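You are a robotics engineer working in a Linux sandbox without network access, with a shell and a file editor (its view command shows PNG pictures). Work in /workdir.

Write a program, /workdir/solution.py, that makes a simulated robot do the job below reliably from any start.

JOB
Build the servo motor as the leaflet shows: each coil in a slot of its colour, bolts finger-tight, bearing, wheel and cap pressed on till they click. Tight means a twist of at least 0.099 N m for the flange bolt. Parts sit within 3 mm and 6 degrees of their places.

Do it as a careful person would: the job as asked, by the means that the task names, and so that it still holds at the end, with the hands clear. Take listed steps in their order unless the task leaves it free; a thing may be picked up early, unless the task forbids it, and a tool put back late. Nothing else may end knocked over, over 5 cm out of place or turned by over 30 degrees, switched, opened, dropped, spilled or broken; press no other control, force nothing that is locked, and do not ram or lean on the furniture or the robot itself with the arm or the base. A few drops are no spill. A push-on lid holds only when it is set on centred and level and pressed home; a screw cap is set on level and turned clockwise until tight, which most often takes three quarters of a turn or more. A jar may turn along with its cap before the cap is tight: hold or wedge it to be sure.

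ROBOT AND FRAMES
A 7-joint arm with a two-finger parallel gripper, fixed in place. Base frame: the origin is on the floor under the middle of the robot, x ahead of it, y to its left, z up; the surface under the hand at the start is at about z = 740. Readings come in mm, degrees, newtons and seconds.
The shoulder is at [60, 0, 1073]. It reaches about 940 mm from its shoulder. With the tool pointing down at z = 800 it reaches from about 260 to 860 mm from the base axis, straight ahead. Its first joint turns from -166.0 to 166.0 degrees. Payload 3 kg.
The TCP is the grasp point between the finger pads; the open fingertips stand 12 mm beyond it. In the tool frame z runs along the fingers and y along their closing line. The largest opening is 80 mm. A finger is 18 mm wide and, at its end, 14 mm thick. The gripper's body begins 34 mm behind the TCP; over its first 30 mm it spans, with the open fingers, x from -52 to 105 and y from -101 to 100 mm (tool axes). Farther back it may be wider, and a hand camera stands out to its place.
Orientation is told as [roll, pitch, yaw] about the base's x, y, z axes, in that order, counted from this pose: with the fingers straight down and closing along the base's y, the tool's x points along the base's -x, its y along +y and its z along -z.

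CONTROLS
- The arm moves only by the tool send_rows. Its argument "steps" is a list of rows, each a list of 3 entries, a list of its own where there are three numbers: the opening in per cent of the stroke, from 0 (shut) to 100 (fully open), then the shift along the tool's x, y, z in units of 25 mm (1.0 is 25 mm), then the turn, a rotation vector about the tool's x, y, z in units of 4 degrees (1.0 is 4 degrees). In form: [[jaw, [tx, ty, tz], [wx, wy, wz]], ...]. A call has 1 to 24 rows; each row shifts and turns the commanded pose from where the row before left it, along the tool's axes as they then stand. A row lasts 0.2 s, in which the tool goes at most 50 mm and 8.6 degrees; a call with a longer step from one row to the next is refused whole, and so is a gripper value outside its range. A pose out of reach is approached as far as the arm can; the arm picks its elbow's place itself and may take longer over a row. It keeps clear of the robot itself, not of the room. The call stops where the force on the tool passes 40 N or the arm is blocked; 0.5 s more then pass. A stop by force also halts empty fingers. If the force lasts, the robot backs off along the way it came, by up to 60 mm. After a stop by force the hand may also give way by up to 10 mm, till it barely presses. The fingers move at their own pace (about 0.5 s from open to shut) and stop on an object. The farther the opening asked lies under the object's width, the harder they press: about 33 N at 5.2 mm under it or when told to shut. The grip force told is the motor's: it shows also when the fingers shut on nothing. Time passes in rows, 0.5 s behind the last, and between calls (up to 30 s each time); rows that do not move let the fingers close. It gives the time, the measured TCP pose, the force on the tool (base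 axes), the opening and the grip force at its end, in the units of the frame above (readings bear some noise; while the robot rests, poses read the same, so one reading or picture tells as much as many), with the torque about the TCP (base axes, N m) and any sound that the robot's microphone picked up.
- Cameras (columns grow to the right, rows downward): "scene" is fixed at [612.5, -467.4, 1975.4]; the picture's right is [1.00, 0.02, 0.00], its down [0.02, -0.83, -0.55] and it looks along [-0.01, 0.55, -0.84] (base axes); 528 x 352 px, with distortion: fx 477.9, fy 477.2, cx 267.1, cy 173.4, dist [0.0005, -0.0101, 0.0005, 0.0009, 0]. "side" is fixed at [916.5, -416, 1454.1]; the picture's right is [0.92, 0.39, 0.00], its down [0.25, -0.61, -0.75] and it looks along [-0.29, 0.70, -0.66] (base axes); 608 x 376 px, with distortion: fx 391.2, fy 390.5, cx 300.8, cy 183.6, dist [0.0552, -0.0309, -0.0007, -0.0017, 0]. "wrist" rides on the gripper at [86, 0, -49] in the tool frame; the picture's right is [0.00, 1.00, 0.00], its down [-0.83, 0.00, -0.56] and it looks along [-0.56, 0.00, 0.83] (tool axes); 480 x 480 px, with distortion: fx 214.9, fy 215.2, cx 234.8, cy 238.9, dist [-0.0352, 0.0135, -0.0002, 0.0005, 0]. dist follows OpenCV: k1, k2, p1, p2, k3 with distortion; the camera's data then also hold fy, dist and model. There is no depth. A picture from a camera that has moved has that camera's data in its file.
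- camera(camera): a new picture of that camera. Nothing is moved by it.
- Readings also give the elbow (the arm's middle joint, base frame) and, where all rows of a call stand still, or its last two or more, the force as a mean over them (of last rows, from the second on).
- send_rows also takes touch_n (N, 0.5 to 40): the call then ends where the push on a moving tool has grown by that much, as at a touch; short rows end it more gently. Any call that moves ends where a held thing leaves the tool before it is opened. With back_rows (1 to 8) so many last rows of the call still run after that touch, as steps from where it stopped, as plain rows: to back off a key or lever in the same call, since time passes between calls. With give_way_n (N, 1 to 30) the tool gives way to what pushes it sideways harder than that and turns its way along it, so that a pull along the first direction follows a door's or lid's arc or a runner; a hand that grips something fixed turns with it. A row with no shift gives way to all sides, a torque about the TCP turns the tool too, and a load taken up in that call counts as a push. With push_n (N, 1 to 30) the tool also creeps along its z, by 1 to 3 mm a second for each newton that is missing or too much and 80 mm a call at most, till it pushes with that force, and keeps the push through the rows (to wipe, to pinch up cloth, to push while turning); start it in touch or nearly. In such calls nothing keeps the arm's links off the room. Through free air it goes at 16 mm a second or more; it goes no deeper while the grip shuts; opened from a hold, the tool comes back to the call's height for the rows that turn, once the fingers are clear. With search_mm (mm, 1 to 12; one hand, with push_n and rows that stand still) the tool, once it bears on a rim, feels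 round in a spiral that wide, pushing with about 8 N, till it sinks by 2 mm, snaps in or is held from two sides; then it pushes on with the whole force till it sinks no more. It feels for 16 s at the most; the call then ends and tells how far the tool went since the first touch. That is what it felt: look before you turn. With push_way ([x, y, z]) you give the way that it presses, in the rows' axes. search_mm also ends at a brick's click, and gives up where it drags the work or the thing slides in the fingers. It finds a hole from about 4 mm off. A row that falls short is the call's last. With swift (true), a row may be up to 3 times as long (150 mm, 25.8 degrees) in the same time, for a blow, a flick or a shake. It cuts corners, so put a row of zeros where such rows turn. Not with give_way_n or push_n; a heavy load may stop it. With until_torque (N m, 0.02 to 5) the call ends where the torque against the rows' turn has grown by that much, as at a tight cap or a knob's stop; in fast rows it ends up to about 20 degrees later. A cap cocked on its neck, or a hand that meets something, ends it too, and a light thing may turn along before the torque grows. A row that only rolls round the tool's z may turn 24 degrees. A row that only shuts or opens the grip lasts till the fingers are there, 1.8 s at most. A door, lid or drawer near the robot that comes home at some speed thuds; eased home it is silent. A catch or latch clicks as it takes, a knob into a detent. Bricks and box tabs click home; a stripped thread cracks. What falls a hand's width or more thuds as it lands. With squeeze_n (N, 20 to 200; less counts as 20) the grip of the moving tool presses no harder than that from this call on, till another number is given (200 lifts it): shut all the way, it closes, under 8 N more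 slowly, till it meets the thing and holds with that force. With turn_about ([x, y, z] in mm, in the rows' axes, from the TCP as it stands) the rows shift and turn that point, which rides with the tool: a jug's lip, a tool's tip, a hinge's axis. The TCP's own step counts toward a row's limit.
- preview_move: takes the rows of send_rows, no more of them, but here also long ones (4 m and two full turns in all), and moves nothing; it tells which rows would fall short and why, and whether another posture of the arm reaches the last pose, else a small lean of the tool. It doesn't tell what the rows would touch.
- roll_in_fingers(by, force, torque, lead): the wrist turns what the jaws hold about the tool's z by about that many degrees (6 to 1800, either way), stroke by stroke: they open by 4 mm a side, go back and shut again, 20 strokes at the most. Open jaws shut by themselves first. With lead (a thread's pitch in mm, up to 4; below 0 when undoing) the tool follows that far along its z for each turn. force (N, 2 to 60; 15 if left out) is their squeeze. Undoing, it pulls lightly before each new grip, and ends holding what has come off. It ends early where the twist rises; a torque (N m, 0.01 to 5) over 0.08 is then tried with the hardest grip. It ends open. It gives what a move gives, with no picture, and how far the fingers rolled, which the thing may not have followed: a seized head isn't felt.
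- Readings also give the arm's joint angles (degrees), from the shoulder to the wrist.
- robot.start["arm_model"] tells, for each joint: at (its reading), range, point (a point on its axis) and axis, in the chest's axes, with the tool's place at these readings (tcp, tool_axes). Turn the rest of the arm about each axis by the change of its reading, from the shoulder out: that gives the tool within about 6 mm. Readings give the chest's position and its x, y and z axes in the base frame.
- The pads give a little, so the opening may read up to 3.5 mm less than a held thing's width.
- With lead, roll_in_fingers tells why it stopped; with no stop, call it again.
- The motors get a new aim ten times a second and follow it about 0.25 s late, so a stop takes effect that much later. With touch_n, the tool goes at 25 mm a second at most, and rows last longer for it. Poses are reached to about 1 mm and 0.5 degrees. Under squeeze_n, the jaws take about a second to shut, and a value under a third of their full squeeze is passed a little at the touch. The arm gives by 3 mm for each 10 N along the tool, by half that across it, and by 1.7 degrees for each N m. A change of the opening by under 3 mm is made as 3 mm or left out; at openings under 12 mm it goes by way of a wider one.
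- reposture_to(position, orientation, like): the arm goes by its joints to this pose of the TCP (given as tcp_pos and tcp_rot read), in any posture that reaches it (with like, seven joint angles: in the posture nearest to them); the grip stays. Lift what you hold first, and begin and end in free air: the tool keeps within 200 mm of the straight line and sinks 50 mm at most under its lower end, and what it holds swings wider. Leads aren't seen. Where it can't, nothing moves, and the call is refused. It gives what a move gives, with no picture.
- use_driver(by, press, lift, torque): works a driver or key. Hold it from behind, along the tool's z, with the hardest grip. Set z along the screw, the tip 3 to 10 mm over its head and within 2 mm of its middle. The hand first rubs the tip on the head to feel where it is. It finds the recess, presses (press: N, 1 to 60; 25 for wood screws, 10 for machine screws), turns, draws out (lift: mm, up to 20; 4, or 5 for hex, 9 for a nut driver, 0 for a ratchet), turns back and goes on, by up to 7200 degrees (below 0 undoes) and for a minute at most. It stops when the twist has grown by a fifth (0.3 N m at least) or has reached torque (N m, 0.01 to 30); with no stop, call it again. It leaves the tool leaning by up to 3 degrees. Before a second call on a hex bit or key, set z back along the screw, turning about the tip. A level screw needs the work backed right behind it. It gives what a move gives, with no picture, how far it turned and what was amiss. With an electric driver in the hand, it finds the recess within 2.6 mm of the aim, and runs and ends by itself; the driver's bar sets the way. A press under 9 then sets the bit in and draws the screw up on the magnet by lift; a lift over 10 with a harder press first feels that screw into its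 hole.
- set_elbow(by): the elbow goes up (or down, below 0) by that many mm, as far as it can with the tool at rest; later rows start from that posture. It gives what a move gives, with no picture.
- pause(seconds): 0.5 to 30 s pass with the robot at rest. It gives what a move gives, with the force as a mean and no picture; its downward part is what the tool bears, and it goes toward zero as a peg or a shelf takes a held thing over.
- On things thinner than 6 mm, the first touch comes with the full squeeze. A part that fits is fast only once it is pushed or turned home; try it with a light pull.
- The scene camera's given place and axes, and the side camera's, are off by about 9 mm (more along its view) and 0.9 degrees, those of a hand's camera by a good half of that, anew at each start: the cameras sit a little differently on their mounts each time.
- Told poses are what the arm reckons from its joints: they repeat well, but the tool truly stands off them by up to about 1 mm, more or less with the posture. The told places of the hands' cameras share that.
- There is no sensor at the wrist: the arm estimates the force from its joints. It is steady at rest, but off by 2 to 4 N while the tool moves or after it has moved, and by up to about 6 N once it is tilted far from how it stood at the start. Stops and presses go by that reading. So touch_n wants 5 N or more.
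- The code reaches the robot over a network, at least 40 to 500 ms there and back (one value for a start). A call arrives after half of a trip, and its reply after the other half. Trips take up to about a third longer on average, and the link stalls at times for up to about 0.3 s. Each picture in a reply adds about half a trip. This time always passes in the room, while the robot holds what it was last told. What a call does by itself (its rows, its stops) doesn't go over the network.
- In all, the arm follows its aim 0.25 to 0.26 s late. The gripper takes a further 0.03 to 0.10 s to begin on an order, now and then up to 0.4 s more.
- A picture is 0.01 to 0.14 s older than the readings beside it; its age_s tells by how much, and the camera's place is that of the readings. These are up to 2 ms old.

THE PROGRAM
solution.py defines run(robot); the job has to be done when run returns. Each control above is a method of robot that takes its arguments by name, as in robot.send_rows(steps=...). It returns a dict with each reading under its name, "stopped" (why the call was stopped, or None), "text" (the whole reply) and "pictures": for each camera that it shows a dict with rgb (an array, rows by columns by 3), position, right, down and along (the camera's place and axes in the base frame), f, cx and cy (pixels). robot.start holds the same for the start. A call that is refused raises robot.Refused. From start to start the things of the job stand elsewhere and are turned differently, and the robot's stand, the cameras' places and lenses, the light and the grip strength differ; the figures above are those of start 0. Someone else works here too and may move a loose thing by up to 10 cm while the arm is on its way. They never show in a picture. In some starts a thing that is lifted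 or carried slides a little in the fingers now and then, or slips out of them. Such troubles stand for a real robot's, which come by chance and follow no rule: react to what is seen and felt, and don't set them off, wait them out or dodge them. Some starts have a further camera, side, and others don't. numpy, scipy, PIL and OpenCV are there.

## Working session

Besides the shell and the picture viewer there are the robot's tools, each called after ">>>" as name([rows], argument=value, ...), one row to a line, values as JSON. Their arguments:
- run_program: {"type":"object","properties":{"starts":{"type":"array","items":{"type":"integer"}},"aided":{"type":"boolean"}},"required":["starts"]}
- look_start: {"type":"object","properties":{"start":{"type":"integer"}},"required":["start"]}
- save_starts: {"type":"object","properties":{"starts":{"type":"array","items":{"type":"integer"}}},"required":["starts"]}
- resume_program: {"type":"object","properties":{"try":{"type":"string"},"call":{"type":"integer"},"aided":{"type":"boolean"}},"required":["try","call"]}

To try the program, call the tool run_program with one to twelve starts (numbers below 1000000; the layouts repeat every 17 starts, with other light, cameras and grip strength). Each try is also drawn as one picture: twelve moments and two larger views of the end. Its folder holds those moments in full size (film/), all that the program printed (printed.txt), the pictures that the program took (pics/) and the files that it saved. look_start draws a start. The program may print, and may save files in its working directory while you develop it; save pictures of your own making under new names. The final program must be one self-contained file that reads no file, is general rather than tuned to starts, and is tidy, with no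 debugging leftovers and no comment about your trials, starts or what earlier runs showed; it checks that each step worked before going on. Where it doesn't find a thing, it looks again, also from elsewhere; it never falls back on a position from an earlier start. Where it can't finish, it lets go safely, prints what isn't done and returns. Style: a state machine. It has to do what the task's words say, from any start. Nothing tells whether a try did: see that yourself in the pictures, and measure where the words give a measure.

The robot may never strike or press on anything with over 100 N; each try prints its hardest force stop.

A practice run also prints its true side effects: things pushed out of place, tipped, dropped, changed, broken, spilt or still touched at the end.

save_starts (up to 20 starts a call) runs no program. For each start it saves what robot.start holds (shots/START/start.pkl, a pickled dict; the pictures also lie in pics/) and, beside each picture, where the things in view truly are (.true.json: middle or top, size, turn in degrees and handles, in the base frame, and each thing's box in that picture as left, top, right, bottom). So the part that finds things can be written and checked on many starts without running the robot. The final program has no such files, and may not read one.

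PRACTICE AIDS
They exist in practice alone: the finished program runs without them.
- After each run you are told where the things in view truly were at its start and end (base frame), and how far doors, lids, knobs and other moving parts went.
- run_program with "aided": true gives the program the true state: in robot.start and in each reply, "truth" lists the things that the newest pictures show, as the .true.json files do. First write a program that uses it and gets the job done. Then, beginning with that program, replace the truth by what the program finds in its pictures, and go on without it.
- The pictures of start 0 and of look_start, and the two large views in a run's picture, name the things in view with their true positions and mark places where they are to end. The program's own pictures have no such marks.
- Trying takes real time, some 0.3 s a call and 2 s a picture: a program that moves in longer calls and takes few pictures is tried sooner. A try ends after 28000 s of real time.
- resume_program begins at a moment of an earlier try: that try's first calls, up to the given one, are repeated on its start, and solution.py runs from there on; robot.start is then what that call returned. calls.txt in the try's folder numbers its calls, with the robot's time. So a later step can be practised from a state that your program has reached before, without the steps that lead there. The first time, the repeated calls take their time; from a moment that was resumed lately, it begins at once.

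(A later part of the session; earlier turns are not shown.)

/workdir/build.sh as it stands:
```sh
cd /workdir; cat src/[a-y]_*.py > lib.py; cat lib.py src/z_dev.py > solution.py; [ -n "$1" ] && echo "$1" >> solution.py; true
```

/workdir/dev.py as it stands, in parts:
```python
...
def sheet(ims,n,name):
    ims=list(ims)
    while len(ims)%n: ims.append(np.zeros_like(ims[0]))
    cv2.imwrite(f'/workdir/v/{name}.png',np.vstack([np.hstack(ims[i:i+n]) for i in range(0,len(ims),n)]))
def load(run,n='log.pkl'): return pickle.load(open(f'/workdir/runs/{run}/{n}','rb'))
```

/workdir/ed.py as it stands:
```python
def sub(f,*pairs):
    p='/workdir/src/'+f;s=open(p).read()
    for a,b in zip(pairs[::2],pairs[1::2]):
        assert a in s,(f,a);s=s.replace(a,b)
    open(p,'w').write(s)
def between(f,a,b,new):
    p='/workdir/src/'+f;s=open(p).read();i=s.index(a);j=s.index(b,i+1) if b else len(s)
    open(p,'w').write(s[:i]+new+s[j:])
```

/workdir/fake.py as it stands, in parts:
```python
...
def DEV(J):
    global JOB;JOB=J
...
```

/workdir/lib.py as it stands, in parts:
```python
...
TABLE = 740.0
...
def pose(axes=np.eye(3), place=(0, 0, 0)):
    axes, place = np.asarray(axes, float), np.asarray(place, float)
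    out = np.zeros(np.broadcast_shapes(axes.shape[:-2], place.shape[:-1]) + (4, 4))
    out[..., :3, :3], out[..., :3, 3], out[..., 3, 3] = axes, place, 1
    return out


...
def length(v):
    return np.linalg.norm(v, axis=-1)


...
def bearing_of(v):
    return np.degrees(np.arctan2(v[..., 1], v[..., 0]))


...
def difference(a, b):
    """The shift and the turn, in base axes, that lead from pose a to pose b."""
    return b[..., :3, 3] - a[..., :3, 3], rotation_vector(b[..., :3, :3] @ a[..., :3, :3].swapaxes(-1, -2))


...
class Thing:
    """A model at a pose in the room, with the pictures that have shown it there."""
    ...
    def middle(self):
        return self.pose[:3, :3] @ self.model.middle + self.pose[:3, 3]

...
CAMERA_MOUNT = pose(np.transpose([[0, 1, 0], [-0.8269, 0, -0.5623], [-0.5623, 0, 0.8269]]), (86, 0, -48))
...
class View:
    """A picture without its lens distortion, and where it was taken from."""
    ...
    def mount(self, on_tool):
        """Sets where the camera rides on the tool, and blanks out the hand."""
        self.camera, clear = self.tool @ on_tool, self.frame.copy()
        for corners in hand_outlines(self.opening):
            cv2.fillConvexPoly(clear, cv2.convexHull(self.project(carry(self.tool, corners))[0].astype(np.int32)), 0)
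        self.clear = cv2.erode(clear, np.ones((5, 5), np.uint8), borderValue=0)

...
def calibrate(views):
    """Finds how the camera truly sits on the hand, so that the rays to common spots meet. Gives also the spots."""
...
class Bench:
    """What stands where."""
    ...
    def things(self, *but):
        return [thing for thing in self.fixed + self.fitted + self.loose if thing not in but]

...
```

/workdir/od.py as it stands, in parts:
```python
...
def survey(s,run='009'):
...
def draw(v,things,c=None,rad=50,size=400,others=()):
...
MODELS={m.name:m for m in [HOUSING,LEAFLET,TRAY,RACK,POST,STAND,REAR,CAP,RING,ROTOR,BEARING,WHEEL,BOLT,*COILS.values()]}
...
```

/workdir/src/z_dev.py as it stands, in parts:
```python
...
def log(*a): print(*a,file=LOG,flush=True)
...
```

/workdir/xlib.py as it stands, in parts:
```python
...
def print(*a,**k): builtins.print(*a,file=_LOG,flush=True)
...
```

```bash
cd /workdir
tail -1 runs/011_start2/log.txt; tail -1 runs/011_start7/log.txt; grep -v "^   #\|^   pic" runs/011_start2/log.txt | cut -c1-200 | head -70
```

```text
END t 2221.4 mem 964 cpu 162.333276158
END t 1794.0 mem 847 cpu 247.132719425
SURVEY [0] real0 cpu1
   confirm rotor [0.9 1.2 0.3] tilt2 0.27
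   confirm rotor [0. 0. 0.] tilt2 0.23
   rotor[687. 507. 811.]t2s0.27 rear housing[849. 166. 765.]t0s0.60 cap[629. 107. 756.]t0s0.58 busbar ring[513. 239. 745.]t0s0.79 red coil[448. 544. 769.]t0s0.54 red coil[504. 601. 769.]t0s0.52 red co
CHOOSE [1] real192 cpu99
INSPECT [2] red coil [183.4 484.  772.6] yaw156.5 tilt0.8 s0.55 real192 cpu99
   confirm red coil [ 1.1  0.8 -1.8] tilt1 0.71
PREPARE [3] red coil [184.5 484.8 770.8] yaw156.2 tilt0.7 s0.71 real220 cpu99
   plan home=True w21 grip0.0 pick0.6/1 open37 place2.3/0 [435.2 425.5 792. ]
APPROACH [4] red coil [184.5 484.8 770.8] yaw156.2 tilt0.7 s0.71 real220 cpu100
   confirm red coil [-1.2 -0.8  1.1] tilt1 0.7
GRASP [5] red coil [183.3 484.  771.9] yaw155.7 tilt0.9 s0.70 real226 cpu100
   inhand [ 0.2  0.3 -0.2] [-0.3  2.  -0.4] s0.73
CARRY [6] red coil [182.9 483.2 832.1] yaw156.2 tilt1.3 s0.70 real240 cpu100
   inhand [ 0.3  0.  -0.3] [-0.1 -0.2 -0.2] s0.69
   goal [435.2 425.5 792. ] sight [ 0.  -0.2 -0. ]
INSERT [7] red coil [434.8 425.2 910.2] yaw129.8 tilt0.3 s0.70 real247 cpu101
RELEASE [8] red coil [432.6 415.8 821.5] yaw135.0 tilt0.6 s0.70 real307 cpu101
CHECK [9] red coil [432.6 415.8 821.5] yaw135.0 tilt0.6 s0.70 real313 cpu101
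   checked [434.7 424.3 822.5] tilt1.4 yaw127.0 s0.11
CHOOSE [10] red coil [434.7 424.3 822.5] yaw127.0 tilt1.4 s0.11 real314 cpu101
INSPECT [11] red coil [447.8 544.3 768.7] yaw-81.9 tilt0.0 s0.54 real314 cpu101
   confirm red coil [ 0.5 -0.4 -1.8] tilt1 0.74
PREPARE [12] red coil [448.3 543.9 766.9] yaw-82.5 tilt0.6 s0.74 real318 cpu101
   plan home=True w21 grip0.4 pick7.1/15 open41 place2.4/10 [472.2 361.1 792. ]
APPROACH [13] red coil [448.3 543.9 766.9] yaw-82.5 tilt0.6 s0.74 real318 cpu102
   confirm red coil [-0.8 -1.2  2.9] tilt0 0.63
GRASP [14] red coil [447.5 542.6 769.8] yaw-82.2 tilt0.1 s0.63 real324 cpu102
   inhand [-0.4  0.4  0.6] [-1.4  0.3  0.2] s0.71
CARRY [15] red coil [449.1 537.3 829. ] yaw-80.6 tilt10.3 s0.63 real335 cpu102
   inhand [ 0.  -0.   0.1] [0.1 0.4 0.2] s0.67
   goal [472.2 361.1 792. ] sight [-0.1 -0.2  0. ]
INSERT [16] red coil [471.9 360.9 908.5] yaw-70.5 tilt0.5 s0.63 real343 cpu102
RELEASE [17] red coil [474.2 355.6 820.3] yaw-65.8 tilt1.3 s0.63 real368 cpu102
CHECK [18] red coil [474.2 355.6 820.3] yaw-65.8 tilt1.3 s0.63 real374 cpu102
   checked [472.  361.  822.9] tilt1.9 yaw-70.1 s0.11
CHOOSE [19] red coil [472.  361.  822.9] yaw-70.1 tilt1.9 s0.11 real375 cpu102
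INSPECT [20] red coil [503.6 601.5 769.3] yaw172.7 tilt0.1 s0.52 real375 cpu102
   confirm red coil [-0.4 -1.   0.5] tilt0 0.58
PREPARE [21] red coil [503.2 600.5 769.9] yaw174.1 tilt0.0 s0.58 real380 cpu103
   plan home=True w21 grip0.0 pick0.8/0 open37 place2.3/0 [426.7 377.8 792. ]
APPROACH [22] red coil [503.2 600.5 769.9] yaw174.1 tilt0.0 s0.58 real380 cpu103
   confirm red coil [ 0.8  0.4 -1.1] tilt0 0.63
GRASP [23] red coil [504.  600.8 768.7] yaw173.7 tilt0.1 s0.63 real385 cpu103
   inhand [-0.3  0.2  0.3] [-0.3  0.9  0. ] s0.69
CARRY [24] red coil [504.1 600.4 828.5] yaw173.8 tilt1.0 s0.63 real397 cpu103
   inhand [ 0.5  0.1 -0.5] [-0.   0.2 -0.5] s0.64
   goal [426.7 377.8 792. ] sight [ 0.3 -0.2  0. ]
INSERT [25] red coil [426.8 377.6 908.1] yaw-149.7 tilt0.2 s0.63 real405 cpu104
CARRY [26] red coil [426.  374.  908.1] yaw-150.8 tilt0.1 s0.63 real491 cpu104
   inhand [ 0.9 -0.  -0.3] [ 0.1  1.6 -0.5] s0.65
   goal [426.7 377.8 792. ] sight [ 0.1 -0.1  0. ]
INSERT [27] red coil [426.8 377.2 908.5] yaw-149.5 tilt1.6 s0.63 real495 cpu104
CARRY [28] red coil [431.2 374.3 908.8] yaw-151.5 tilt0.6 s0.63 real579 cpu104
   inhand [ 0.2 -0.1 -0.1] [-0.1  0.4 -0.1] s0.61
   goal [426.7 377.8 792. ] sight [ 0.1  0.  -0. ]
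INSERT [29] red coil [427.3 377.4 908.7] yaw-149.9 tilt0.5 s0.63 real582 cpu104
PUT_BACK [30] red coil [434.2 380.  908. ] yaw-152.5 tilt0.1 s0.63 real670 cpu104
CARRY [31] red coil [434.2 380.  908. ] yaw-152.5 tilt0.1 s0.63 real670 cpu104
   inhand [0.2 0.1 0.2] [ 0.1  0.7 -0.2] s0.73
   goal [723.9 -88.  740. ] sight [0. 0. 0.]
INSERT [32] red coil [724.2 -87.4 802.4] yaw150.4 tilt0.4 s0.63 real680 cpu105
RELEASE [33] red coil [724.6 -87.9 769.5] yaw149.8 tilt0.2 s0.63 real688 cpu105
INSPECT [34] red coil [724.6 -87.9 769.5] yaw149.8 tilt0.2 s0.63 real693 cpu105
   confirm red coil [-0.6  1.3  0.5] tilt0 0.64
PREPARE [35] red coil [724.  -86.5 769.9] yaw150.7 tilt0.1 s0.64 real696 cpu105
   plan home=True w21 grip0.0 pick0.5/0 open37 place2.3/0 [426.7 377.8 792. ]
APPROACH [36] red coil [724.  -86.5 769.9] yaw150.7 tilt0.1 s0.64 real696 cpu105
   confirm red coil [ 0.  -0.1 -0.1] tilt0 0.64
GRASP [37] red coil [724.  -86.7 769.9] yaw150.6 tilt0.1 s0.64 real700 cpu106
```

```bash
cd /workdir && cat >> od.py <<'E'
class Run:
    def __init__(s,name):
        s.D=pickle.load(open(f'/workdir/runs/{name}/log.pkl','rb'));s.S=s.D['states'];s.P=s.D['pics'];s.start=s.D['start']
    def view(s,i,mount=None):
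        p=dict(s.P[i]);p['rgb']=cv2.imdecode(p['rgb'],1);v=View(p,p['tool'],p['w']);v.mount(s.S[-1]['mount'] if mount is None else mount);v.i=i;return v
    def views(s,*states,mount=None): return [s.view(i,mount) for i,p in enumerate(s.P) if p['state'] in states]
    def bench(s,k):
        B=Bench(np.array([60,0,TABLE]))
        for n in ('fixed','loose','fitted'): setattr(B,n,[Thing(MODELS[m],p,score=c) for m,p,c in s.S[k][n]])
        return B
    def part(s,k,B=None):
        m,p=s.S[k]['part']
        if B is None: return Thing(MODELS[m],p)
        t=min((t for t in B.things() if t.model.name==m),key=lambda t:length(t.pose[:3,3]-p[:3,3]));return t
E
cat > a.py <<'E'
from od import *
R=Run('011_start2');V=R.views(0);B=R.bench(1);print(len(V),[(t.model.name,t.middle.round(),round(t.score,2)) for t in B.fixed],bearing_of(B.fixed[0].pose[:3,0]))
print(difference(CAMERA_MOUNT,R.S[1]['mount']));M,_=calibrate(V[:-5]);print(difference(CAMERA_MOUNT,M));M,_=calibrate(V);print(difference(CAMERA_MOUNT,M))
print(difference(CAMERA_MOUNT,survey(2)[1]))
sheet([draw(v,B.fixed,size=480) for v in V[-5:]+V[2:3]],3,'a')
E
python3 a.py; sed -n 1,12p runs/011_start2/log.txt | cut -c1-200
```

```text
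17 [('housing', array([459., 397., 788.]), np.float64(0.24)), ('leaflet', array([674., 658., 874.]), np.float64(0.33)), ('tray', array([235., 541., 748.]), np.float64(0.29)), ('rack', array([363., 261., 740.]), np.float64(0.25)), ('rotor stand', array([627., 317., 761.]), np.float64(0.23)), ('rack post', array([698., 351., 756.]), np.float64(0.23))] 139.89080835819277
(array([-1.18, -0.97, -4.67]), array([ 0.31, -0.21,  0.15]))
(array([  1.74,  -0.14, -27.85]), array([0.28, 0.13, 0.22]))
(array([-1.77, -0.94, -5.11]), array([ 0.3 , -0.11,  0.11]))
(array([-2.14, -0.32, -7.25]), array([ 0.35, -0.05,  0.24]))
SURVEY [0] real0 cpu1
   #1 t4 send14  [  35.9  389.1 1014.8] F [2.1 0.6 1.5] w 79.9 joints allow a turn about the tool's z of: [140.0, -240.0]
   pic 0
   #3 t6 send5  [ 190.4  367.6 1014.9] F [0.4 0.2 0.7] w 79.9 joints allow a turn about the tool's z of: [140.0, -250.0]
   pic 1
   #5 t8 send5  [ 323.8  287.6 1015.8] F [ 1.2 -0.6  0.8] w 79.9 joints allow a turn about the tool's z of: [120.0, -250.0]
   pic 2
   #7 t10 send5  [ 414.   161.6 1015.4] F [0.5 0.1 0.5] w 79.9 joints allow a turn about the tool's z of: [120.0, -250.0]
   #8 t11 repo  [ 414.2  161.3 1015.6] F [ 0.2 -0.1  0.9] w 79.9 
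   pic 3
   #10 t13 send5  [ 449.4   10.2 1015.3] F [1.  0.7 1. ] w 79.9 joints allow a turn about the tool's z of: [160.0, -250.0]
   pic 4
```

```bash
cd /workdir && L=runs/011_start7/log.txt; grep "checked\|inhand\|goal" $L | cut -c4-80 | paste - - - - | cut -c1-260 | head -16; awk '/^INSERT/{n++} n==1' $L | head -12 | cut -c1-220; grep -n "^[A-Z]" $L | grep -n "bolt" | head -3
```

```text
inhand [-3.1  0.1  0.7] [ 1.   1.3 -0.6] s0.72	inhand [ 0.4  0.1 -0.2] [-0.4  1.1 -0.3] s0.62	goal [431.  440.8 792. ] sight [-1.  0.  0.]	checked [431.5 439.8 821.9] tilt1.7 yaw-145.9 s0.20
inhand [-1.2  0.3  0.5] [-0.2  1.1 -0.9] s0.67	inhand [-0.1  0.1  0. ] [-0.2  0.6 -0.7] s0.64	goal [496.1 446.4 792. ] sight [ 0.2 -0.5 -0. ]	checked [495.5 447.5 824.5] tilt1.6 yaw-26.5 s0.27
inhand [-1.2  0.5  0.8] [-0.4  1.6 -0.1] s0.63	inhand [-0.2  0.1  0.3] [-0.5  0.3 -0.4] s0.66	goal [458.7 500.  792. ] sight [-0.7  0.1  0. ]	checked [457.9 498.1 822.5] tilt0.4 yaw94.3 s0.33
inhand [-0.5  0.1 -0.5] [-0.2  0.8  0.3] s0.67	inhand [-0.  -0.   0.2] [0.2 1.  0.6] s0.67	goal [498.4 472.1 792. ] sight [-0.6  0.6 -0. ]	checked [498.  472.  823.3] tilt0.2 yaw17.9 s0.24
inhand [ 0.1 -0.4 -0.2] [1.  1.7 0.8] s0.67	inhand [-0.6  0.1  0.8] [ 0.4  0.3 -0.1] s0.67	goal [ 99.9 551.9 740. ] sight [0. 0. 0.]	inhand [-0.7  0.   0.1] [0.7 1.7 0.3] s0.67
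inhand [ 0.5 -0.  -0.7] [ 0.2 -0.2  0.3] s0.67	goal [ 99.9 551.9 740. ] sight [0. 0. 0.]	inhand [-1.   0.3  0. ] [-0.4  1.6 -0.1] s0.69	inhand [ 0.4  0.1 -0.6] [-0.  -0.3 -0.3] s0.67
goal [ 99.9 551.9 740. ] sight [0. 0. 0.]	inhand [-0.1  0.1 -0.3] [ 0.2 -1.5  0.3] s0.63	inhand [-0.3 -0.1 -0.5] [ 0.2  3.  -0.2] s0.70	goal [435.3 489.1 792. ] sight [-0.2  0.5  0. ]
checked [435.1 489.6 822.2] tilt1.3 yaw135.0 s0.45	inhand [-1.6 -0.1  0.8] [0.8 0.3 0.4] s0.74	inhand [-0.1  0.  -0.1] [ 0.2  0.3 -0.4] s0.63	goal [452.1 426.  792. ] sight [-1.1  0.3 -0. ]
checked [451.9 425.9 822.7] tilt2.0 yaw-105.4 s0.25	inhand [-1.7  0.3  0. ] [-0.3  0.3 -0. ] s0.61	inhand [-0.3  0.2  0.2] [ 0.   1.8 -0.8] s0.64	goal [424.4 465.7 792. ] sight [-0.4 -0.4  0. ]
checked [423.  465.9 822. ] tilt1.6 yaw172.9 s0.31	inhand [-1.   0.1 -0.2] [-0.5  1.   1.1] s0.69	inhand [-0.1  0.1  0.1] [ 0.1  0.1 -0. ] s0.57	goal [483.6 493.2 792. ] sight [-0.8 -0.3 -0. ]
checked [483.1 492.1 823.3] tilt1.1 yaw55.1 s0.18	inhand [-1.4  0.   0.2] [-0.2  1.5  0.2] s0.66	inhand [-0.   0.1 -0.1] [0.  0.1 0.4] s0.63	goal [477.8 428.2 792. ] sight [ 0.1 -0.2  0. ]
checked [477.5 427.6 821.6] tilt1.0 yaw-64.3 s0.57	inhand [-19.8   1.  -12.6] [ 0.2 31.  -1.6] s0.29	inhand [-20.6   0.6  -8. ] [ 1.  13.6 -1.4] s0.22	inhand [-13.9   0.5  -3.7] [-0.1 33.1 -0.6] s0.11
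inhand [ -5.1   0.1 -15. ] [-1.1 -4.8  0.3] s0.67	inhand [ 0.3 -0.   0.4] [-0.3  0.  -0.2] s0.14	inhand [ 5.8 -0.3 11.2] [ 0.2 17.   1.5] s0.27	inhand [-3.9  0.3 12.7] [-1.5 -6.6 -0.9] s0.33
inhand [ 0.2  0.1 -0.2] [-0.6 -0.2 -0.2] s0.33	inhand [19.5 -0.5 -7.4] [  3.5 -11.    1.5] s0.63	inhand [-0.1 -0.   0. ] [ 0.2 -0.2  0.1] s0.63	goal [723.9  -8.1 740. ] sight [0. 0. 0.]
inhand [16.4  0.6  2.4] [-0.  -1.5  0.1] s0.54	inhand [ 0.2 -0.1 -0.3] [ 0.6 -0.3  0. ] s0.52	goal [461.9 462.4 848. ] sight [ 0.2  0.2 -0. ]	checked [461.6 462.6 855. ] tilt0.2 yaw14.9 s0.20
inhand [-0.6  0.1 -0.3] [ 0.1 -0.6  0. ] s0.71	inhand [-0.1  0.1  0. ] [-0. -0. -0.] s0.66	goal [461.9 462.4 756. ] sight [-1.2 -0.1  0. ]	checked [461.7 462.4 827.5] tilt0.5 yaw-30.1 s0.36
INSERT [7] red coil [430.9 439.7 908.7] yaw-145.0 tilt1.0 s0.56 real242 cpu96
   #44 t136 send3  [432.2 439.  921.6] F [ 0.7 -0.2 -0.8] w 20.1 joints allow a turn about the tool's z of: [190.0, -170.0]
   #45 t137 send2  [432.4 438.  916.6] F [ 1.8 -1.3 -2.6] w 20.1 joints allow a turn about the tool's z of: [190.0, -170.0]
   #46 t140 send11 {'touch_n': 7.0} [432.2 438.7 889.8] F [ 1.4  0.6 -1.5] w 20.1 joints allow a turn about the tool's z of: [190.0, -170.0] | stopped in row 4: the force on the tool changed b
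   #47 t146 send8 {'push_n': 10, 'search_mm': 3} [428.5 438.8 852.4] F [ 1.6 -1.1 -2.3] w 20.1 joints allow a turn about the tool's z of: [230.0, -170.0] | the tool went since the first touch: [-3.7, -0.1,
RELEASE [8] red coil [426.7 440.5 822.4] yaw-144.4 tilt1.7 s0.56 real263 cpu96
   #48 t147 send1  [428.5 438.9 852.3] F [ 1.9 -0.7 -3.1] w 27.4 joints allow a turn about the tool's z of: [230.0, -170.0]
   #49 t149 send4  [426.6 442.2 876.8] F [ 3.3  1.6 -1.4] w 27.4 joints allow a turn about the tool's z of: [230.0, -170.0]
   #50 t150 send3  [422.7 449.  926.7] F [ 1.2 -2.3 -1.3] w 56.2 joints allow a turn about the tool's z of: [190.0, -170.0]
CHECK [9] red coil [426.7 440.5 822.4] yaw-144.4 tilt1.7 s0.56 real269 cpu96
   pic 18
   checked [431.5 439.8 821.9] tilt1.7 yaw-145.9 s0.20
200:851:INSPECT [199] bolt [558.6  97.7 746.5] yaw10.2 tilt84.1 s0.33 real1765 cpu155
201:857:PREPARE [200] bolt [557.8  98.6 747.4] yaw3.8 tilt83.5 s0.29 real1777 cpu156
202:859:APPROACH [201] bolt [557.8  98.6 747.4] yaw3.8 tilt83.5 s0.29 real1783 cpu161
```

```bash
cd /workdir && L=runs/011_start7/log.txt; sed -i "s/ | joints allow[^|]*//; s/joints allow[^|]*//" $L; awk '/^INSERT.*(ring|rotor|bearing|rear)/{p=1} /^RELEASE/{p=0} p' $L | cut -c1-230; awk '/^INSPECT.*bolt/{p=1} p' $L | grep -v "^   #\|^   pic\|^CHOOSE" | cut -c1-150 | head -60
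```

```text
INSERT [161] busbar ring [724.4  -7.7 781.3] yaw89.8 tilt0.3 s0.73 real1308 cpu146
   #380 t829 send3  [690.   -8.8 782.8] F [ 0.6 -0.6 -3.9] w 12.5 
   #381 t830 send2  [690.5  -8.5 775.6] F [ 0.5 -1.4 -2.1] w 12.5 
   #382 t832 send7 {'touch_n': 7.0} [690.3  -9.3 763.3] F [ 1.6 -2.5 -0.6] w 12.5 
INSERT [168] busbar ring [460.  461.1 884.5] yaw15.2 tilt1.0 s0.61 real1354 cpu148
   #397 t861 send3  [470.2 429.4 881.3] F [ 1.2 -1.6 -1.5] w 12.9 
   #398 t862 send2  [470.5 428.7 875.4] F [ 1.6 -0.8 -1.5] w 12.9 
   #399 t865 send7 {'touch_n': 7.0} [470.1 429.7 870.5] F [ 0.9  1.6 -0.8] w 12.9 | stopped in row 6: the force on the tool changed b
   #400 t882 send8 {'push_n': 8, 'search_mm': 3} [468.9 430.2 868.7] F [ 0.7 -3.7  6.5] w 12.9 | the tool went since the first touch: [-1.0, 0.5, 
   #401 t899 send8 {'push_n': 8, 'search_mm': 5} [469.5 433.  868.5] F [ 0.9 -1.8  6.6] w 12.9 | the tool went since the first touch: [0.6, 2.9, -
   #402 t900 send2  [468.8 432.5 868.5] F [ 0.1 -1.6  3.9] w 12.9 
   #403 t902 send2  [468.4 432.8 868.8] F [ 1.6 -0.6 -0.1] w 12.9 
INSERT [177] rotor [462.3 462.9 958.2] yaw-30.0 tilt0.3 s0.54 real1479 cpu150
   #419 t928 send3  [459.6 461.8 993.6] F [ 1.3 -1.4 -7.8] w 11.8 
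   #420 t929 send2  [460.7 462.5 987.3] F [ 3.1 -0.2 -7.6] w 11.8 
   #421 t934 send15 {'touch_n': 7.0} [459.5 461.3 888.4] F [ 1.  -0.4 -4.7] w 11.8 | stopped in row 11: the force on the tool changed b
   #422 t938 send8 {'push_n': 10, 'search_mm': 3} [458.6 460.6 879.9] F [ 1.  -2.1 -8.6] w 11.8 | the tool went since the first touch: [-1.0, -0.9, 
INSERT [186] bearing [461.2 462.6 925. ] yaw15.1 tilt1.4 s0.60 real1568 cpu152
   #446 t987 send2  [459.4 459.8 922.3] F [2.  0.3 0.1] w 30.4 
   #447 t988 send2  [459.5 460.7 916.9] F [ 2.4  0.6 -1.6] w 30.4 
   #448 t990 send9 {'touch_n': 7.0} [459.6 460.1 901.5] F [ 0.9 -1.  -0.5] w 30.4 | stopped in row 3: the force on the tool changed by
   #449 t993 send8 {'push_n': 30} [460.2 460.8 882.5] F [-4.1 -5.3 27.9] w 30.8 | heard: snap
   #450 t994 send2  [459.9 460.7 882.4] F [-0.9 -2.9 12.2] w 30.8 
   #451 t995 send2  [459.2 460.6 882.5] F [ 0.8 -2.1  4.3] w 30.8 
   #452 t996 send2  [459.2 460.4 882.5] F [ 1.1 -1.1 -0.3] w 30.8 
INSERT [195] rear housing [461.4 461.9 947.3] yaw45.1 tilt0.3 s0.50 real1654 cpu155
   #476 t1045 send3  [461.8 461.9 958.2] F [ 0.6  0.3 -4.2] w 43.7 
   #477 t1046 send2  [462.9 461.8 951.7] F [ 1.6 -0.7 -4.5] w 43.7 
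   #478 t1049 send11 {'touch_n': 7.0} [461.8 461.7 899.2] F [ 1.6  0.1 -3.3] w 43.7 | stopped in row 6: the force on the tool changed b
   #479 t1056 send8 {'push_n': 12, 'search_mm': 3} [458.6 460.  887.4] F [ 0.9  0.6 -6. ] w 43.7 | the tool went since the first touch: [-3.4, -2.2,
   #480 t1074 send8 {'push_n': 12, 'search_mm': 5} [458.9 460.  886. ] F [-0.8  2.   2.4] w 43.7 | the tool went since the first touch: [-0.1, -0.1,
   #481 t1075 send2  [458.9 460.  886. ] F [ 0.   3.  -1.3] w 43.7 
INSPECT [199] bolt [558.6  97.7 746.5] yaw10.2 tilt84.1 s0.33 real1765 cpu155
   confirm bolt [-0.8  0.9  0.8] tilt83 0.29
PREPARE [200] bolt [557.8  98.6 747.4] yaw3.8 tilt83.5 s0.29 real1777 cpu156
   plan home=True w8 grip1.8 pick1.5/20 open24 place5.8/63 [460.9 395.9 848. ]
APPROACH [201] bolt [557.8  98.6 747.4] yaw3.8 tilt83.5 s0.29 real1783 cpu161
   confirm bolt [-0.1 -0.4  0.5] tilt83 0.3
GRASP [202] bolt [557.7  98.2 747.8] yaw2.4 tilt83.5 s0.30 real1800 cpu162
   inhand [ 0.8  0.1 -0.6] [ 0.1  1.5 -0.2] s0.53
CARRY [203] bolt [557.7  97.9 809.2] yaw-6.1 tilt85.0 s0.30 real1813 cpu162
PUT_BACK [204] bolt [557.7  97.9 809.2] yaw-6.1 tilt85.0 s0.30 real1813 cpu162
CARRY [205] bolt [557.7  97.9 809.2] yaw-6.1 tilt85.0 s0.30 real1813 cpu162
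   inhand [ 0.4 -0.  -0.4] [ 0.   0.5 -0. ] s0.45
   goal [608.3 151.9 744. ] sight [0. 0. 0.]
INSERT [206] bolt [580.1 152.1 780.3] yaw4.1 tilt86.4 s0.30 real1818 cpu162
RELEASE [207] bolt [580.4 151.7 749.1] yaw0.0 tilt85.4 s0.30 real1827 cpu162
INSPECT [208] bolt [580.4 151.7 749.1] yaw0.0 tilt85.4 s0.30 real1834 cpu162
   confirm bolt [-0.5  1.1 -1.5] tilt85 0.28
PREPARE [209] bolt [579.9 152.8 747.6] yaw-6.5 tilt84.9 s0.28 real1843 cpu162
   plan home=True w8 grip1.8 pick1.4/22 open24 place5.8/63 [460.9 395.9 848. ]
APPROACH [210] bolt [579.9 152.8 747.6] yaw-6.5 tilt84.9 s0.28 real1848 cpu168
   confirm bolt [-0.8  0.1 -1.5] tilt83 0.32
GRASP [211] bolt [579.1 152.9 746.1] yaw2.3 tilt83.3 s0.32 real1859 cpu168
   inhand [-8.7 -0.5  6.1] [  0.2 -25.1  -0.3] s0.59
CARRY [212] bolt [573.  152.5 797.4] yaw2.2 tilt58.1 s0.32 real1872 cpu168
   inhand [-0.   0.2  0.3] [-0.1 -1.   0.1] s0.24
   goal [460.9 395.9 848. ] sight [-1.  0.  0.]
INSERT [213] bolt [458.4 395.3 924.5] yaw-44.8 tilt1.1 s0.32 real1883 cpu169
RELEASE [214] bolt [459.8 395.8 873.1] yaw-45.2 tilt0.3 s0.32 real1893 cpu169
CHECK [215] bolt [459.8 395.8 873.1] yaw-45.2 tilt0.3 s0.32 real1901 cpu169
   checked [461.2 395.8 859.5] tilt0.7 yaw-45.0 s0.26
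INSPECT [217] bolt [574.1 387.1 746.8] yaw107.2 tilt84.6 s0.31 real1908 cpu169
   confirm bolt [ 0.5 -0.4  0.5] tilt83 0.34
PREPARE [218] bolt [574.6 386.7 747.3] yaw105.1 tilt83.2 s0.34 real1918 cpu170
   plan home=False w57 grip15.4 pick0.8/10 open73 place0.6/10 [700.5  25.7 744. ]
APPROACH [219] bolt [574.6 386.7 747.3] yaw105.1 tilt83.2 s0.34 real1920 cpu172
   confirm bolt [-0.6  0.1  0.6] tilt84 0.3
GRASP [220] bolt [574.  386.8 747.9] yaw129.7 tilt83.8 s0.30 real1927 cpu172
  TROUBLE ['           ~^^^', '  File "solution.py", line 1669, in grasp']
RECOVER [221] bolt [574.  386.8 747.9] yaw129.7 tilt83.8 s0.30 real1933 cpu172
SEARCH [222] real1937 cpu172
   confirm cap [0.1 1.9 2.3] tilt6 0.78
   confirm bolt [ 1.6 -0.3 -0.6] tilt90 0.45
   cap[525. 627. 760.]t6s0.78 wheel[657. 323. 747.]t0s0.76 bolt[700. 559. 760.]t90s0.45 bolt[687. 287. 747.]t85s0.32 bolt[581. 330. 746.]t84s0.32 hous
INSPECT [224] bolt [580.8 330.3 746.4] yaw5.1 tilt83.8 s0.32 real1969 cpu176
   confirm bolt [ 0.3 -0.4  1.6] tilt85 0.31
PREPARE [225] bolt [581.1 329.9 748. ] yaw4.8 tilt84.6 s0.31 real1982 cpu176
   plan home=False w8 grip7.0 pick0.9/5 open24 place0.5/5 [661.7  64.5 744. ]
APPROACH [226] bolt [581.1 329.9 748. ] yaw4.8 tilt84.6 s0.31 real1984 cpu178
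   confirm bolt [ 0.2  0.2 -0.2] tilt85 0.3
GRASP [227] bolt [581.2 330.2 747.9] yaw4.2 tilt84.9 s0.30 real1992 cpu179
   inhand [-0.3  0.2 -0.1] [ 0.   0.1 -0.3] s0.39
CARRY [228] bolt [581.2 330.2 807.5] yaw3.8 tilt84.8 s0.30 real2005 cpu179
PUT_BACK [229] bolt [581.2 330.2 807.5] yaw3.8 tilt84.8 s0.30 real2005 cpu179
  TROUBLE ['           ~^^^', '  File "solution.py", line 1719, in put_back']
RECOVER [230] bolt [581.2 330.2 807.5] yaw3.8 tilt84.8 s0.30 real2005 cpu179
SEARCH [231] real2009 cpu179
   confirm bolt [-2.1  1.2  0.8] tilt92 0.52
   cap[525. 627. 760.]t6s0.78 wheel[657. 324. 748.]t0s0.66 bolt[698. 560. 761.]t92s0.52 bolt[687. 288. 748.]t84s0.31 bolt[408. 421. 755.]t85s0.37 hous
INSPECT [233] bolt [408.  420.6 755.1] yaw-50.5 tilt84.7 s0.37 real2033 cpu183
   confirm bolt [0. 0. 0.] tilt85 0.08
```

```bash
cd /workdir && wc -l src/*.py && cat build.sh
```

```text
  108 src/a_base.py
   65 src/b_kin.py
  188 src/c_solids.py
   52 src/d_hand.py
   44 src/d_models.py
  100 src/e_view.py
   45 src/f_calib.py
  135 src/g_fit.py
  123 src/h_search.py
  197 src/i_world.py
   78 src/j_grips.py
  188 src/k_plan.py
   77 src/l_arm.py
  420 src/m_job.py
   56 src/z_dev.py
 1876 total
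cd /workdir; cat src/[a-y]_*.py > lib.py; cat lib.py src/z_dev.py > solution.py; [ -n "$1" ] && echo "$1" >> solution.py; true
```

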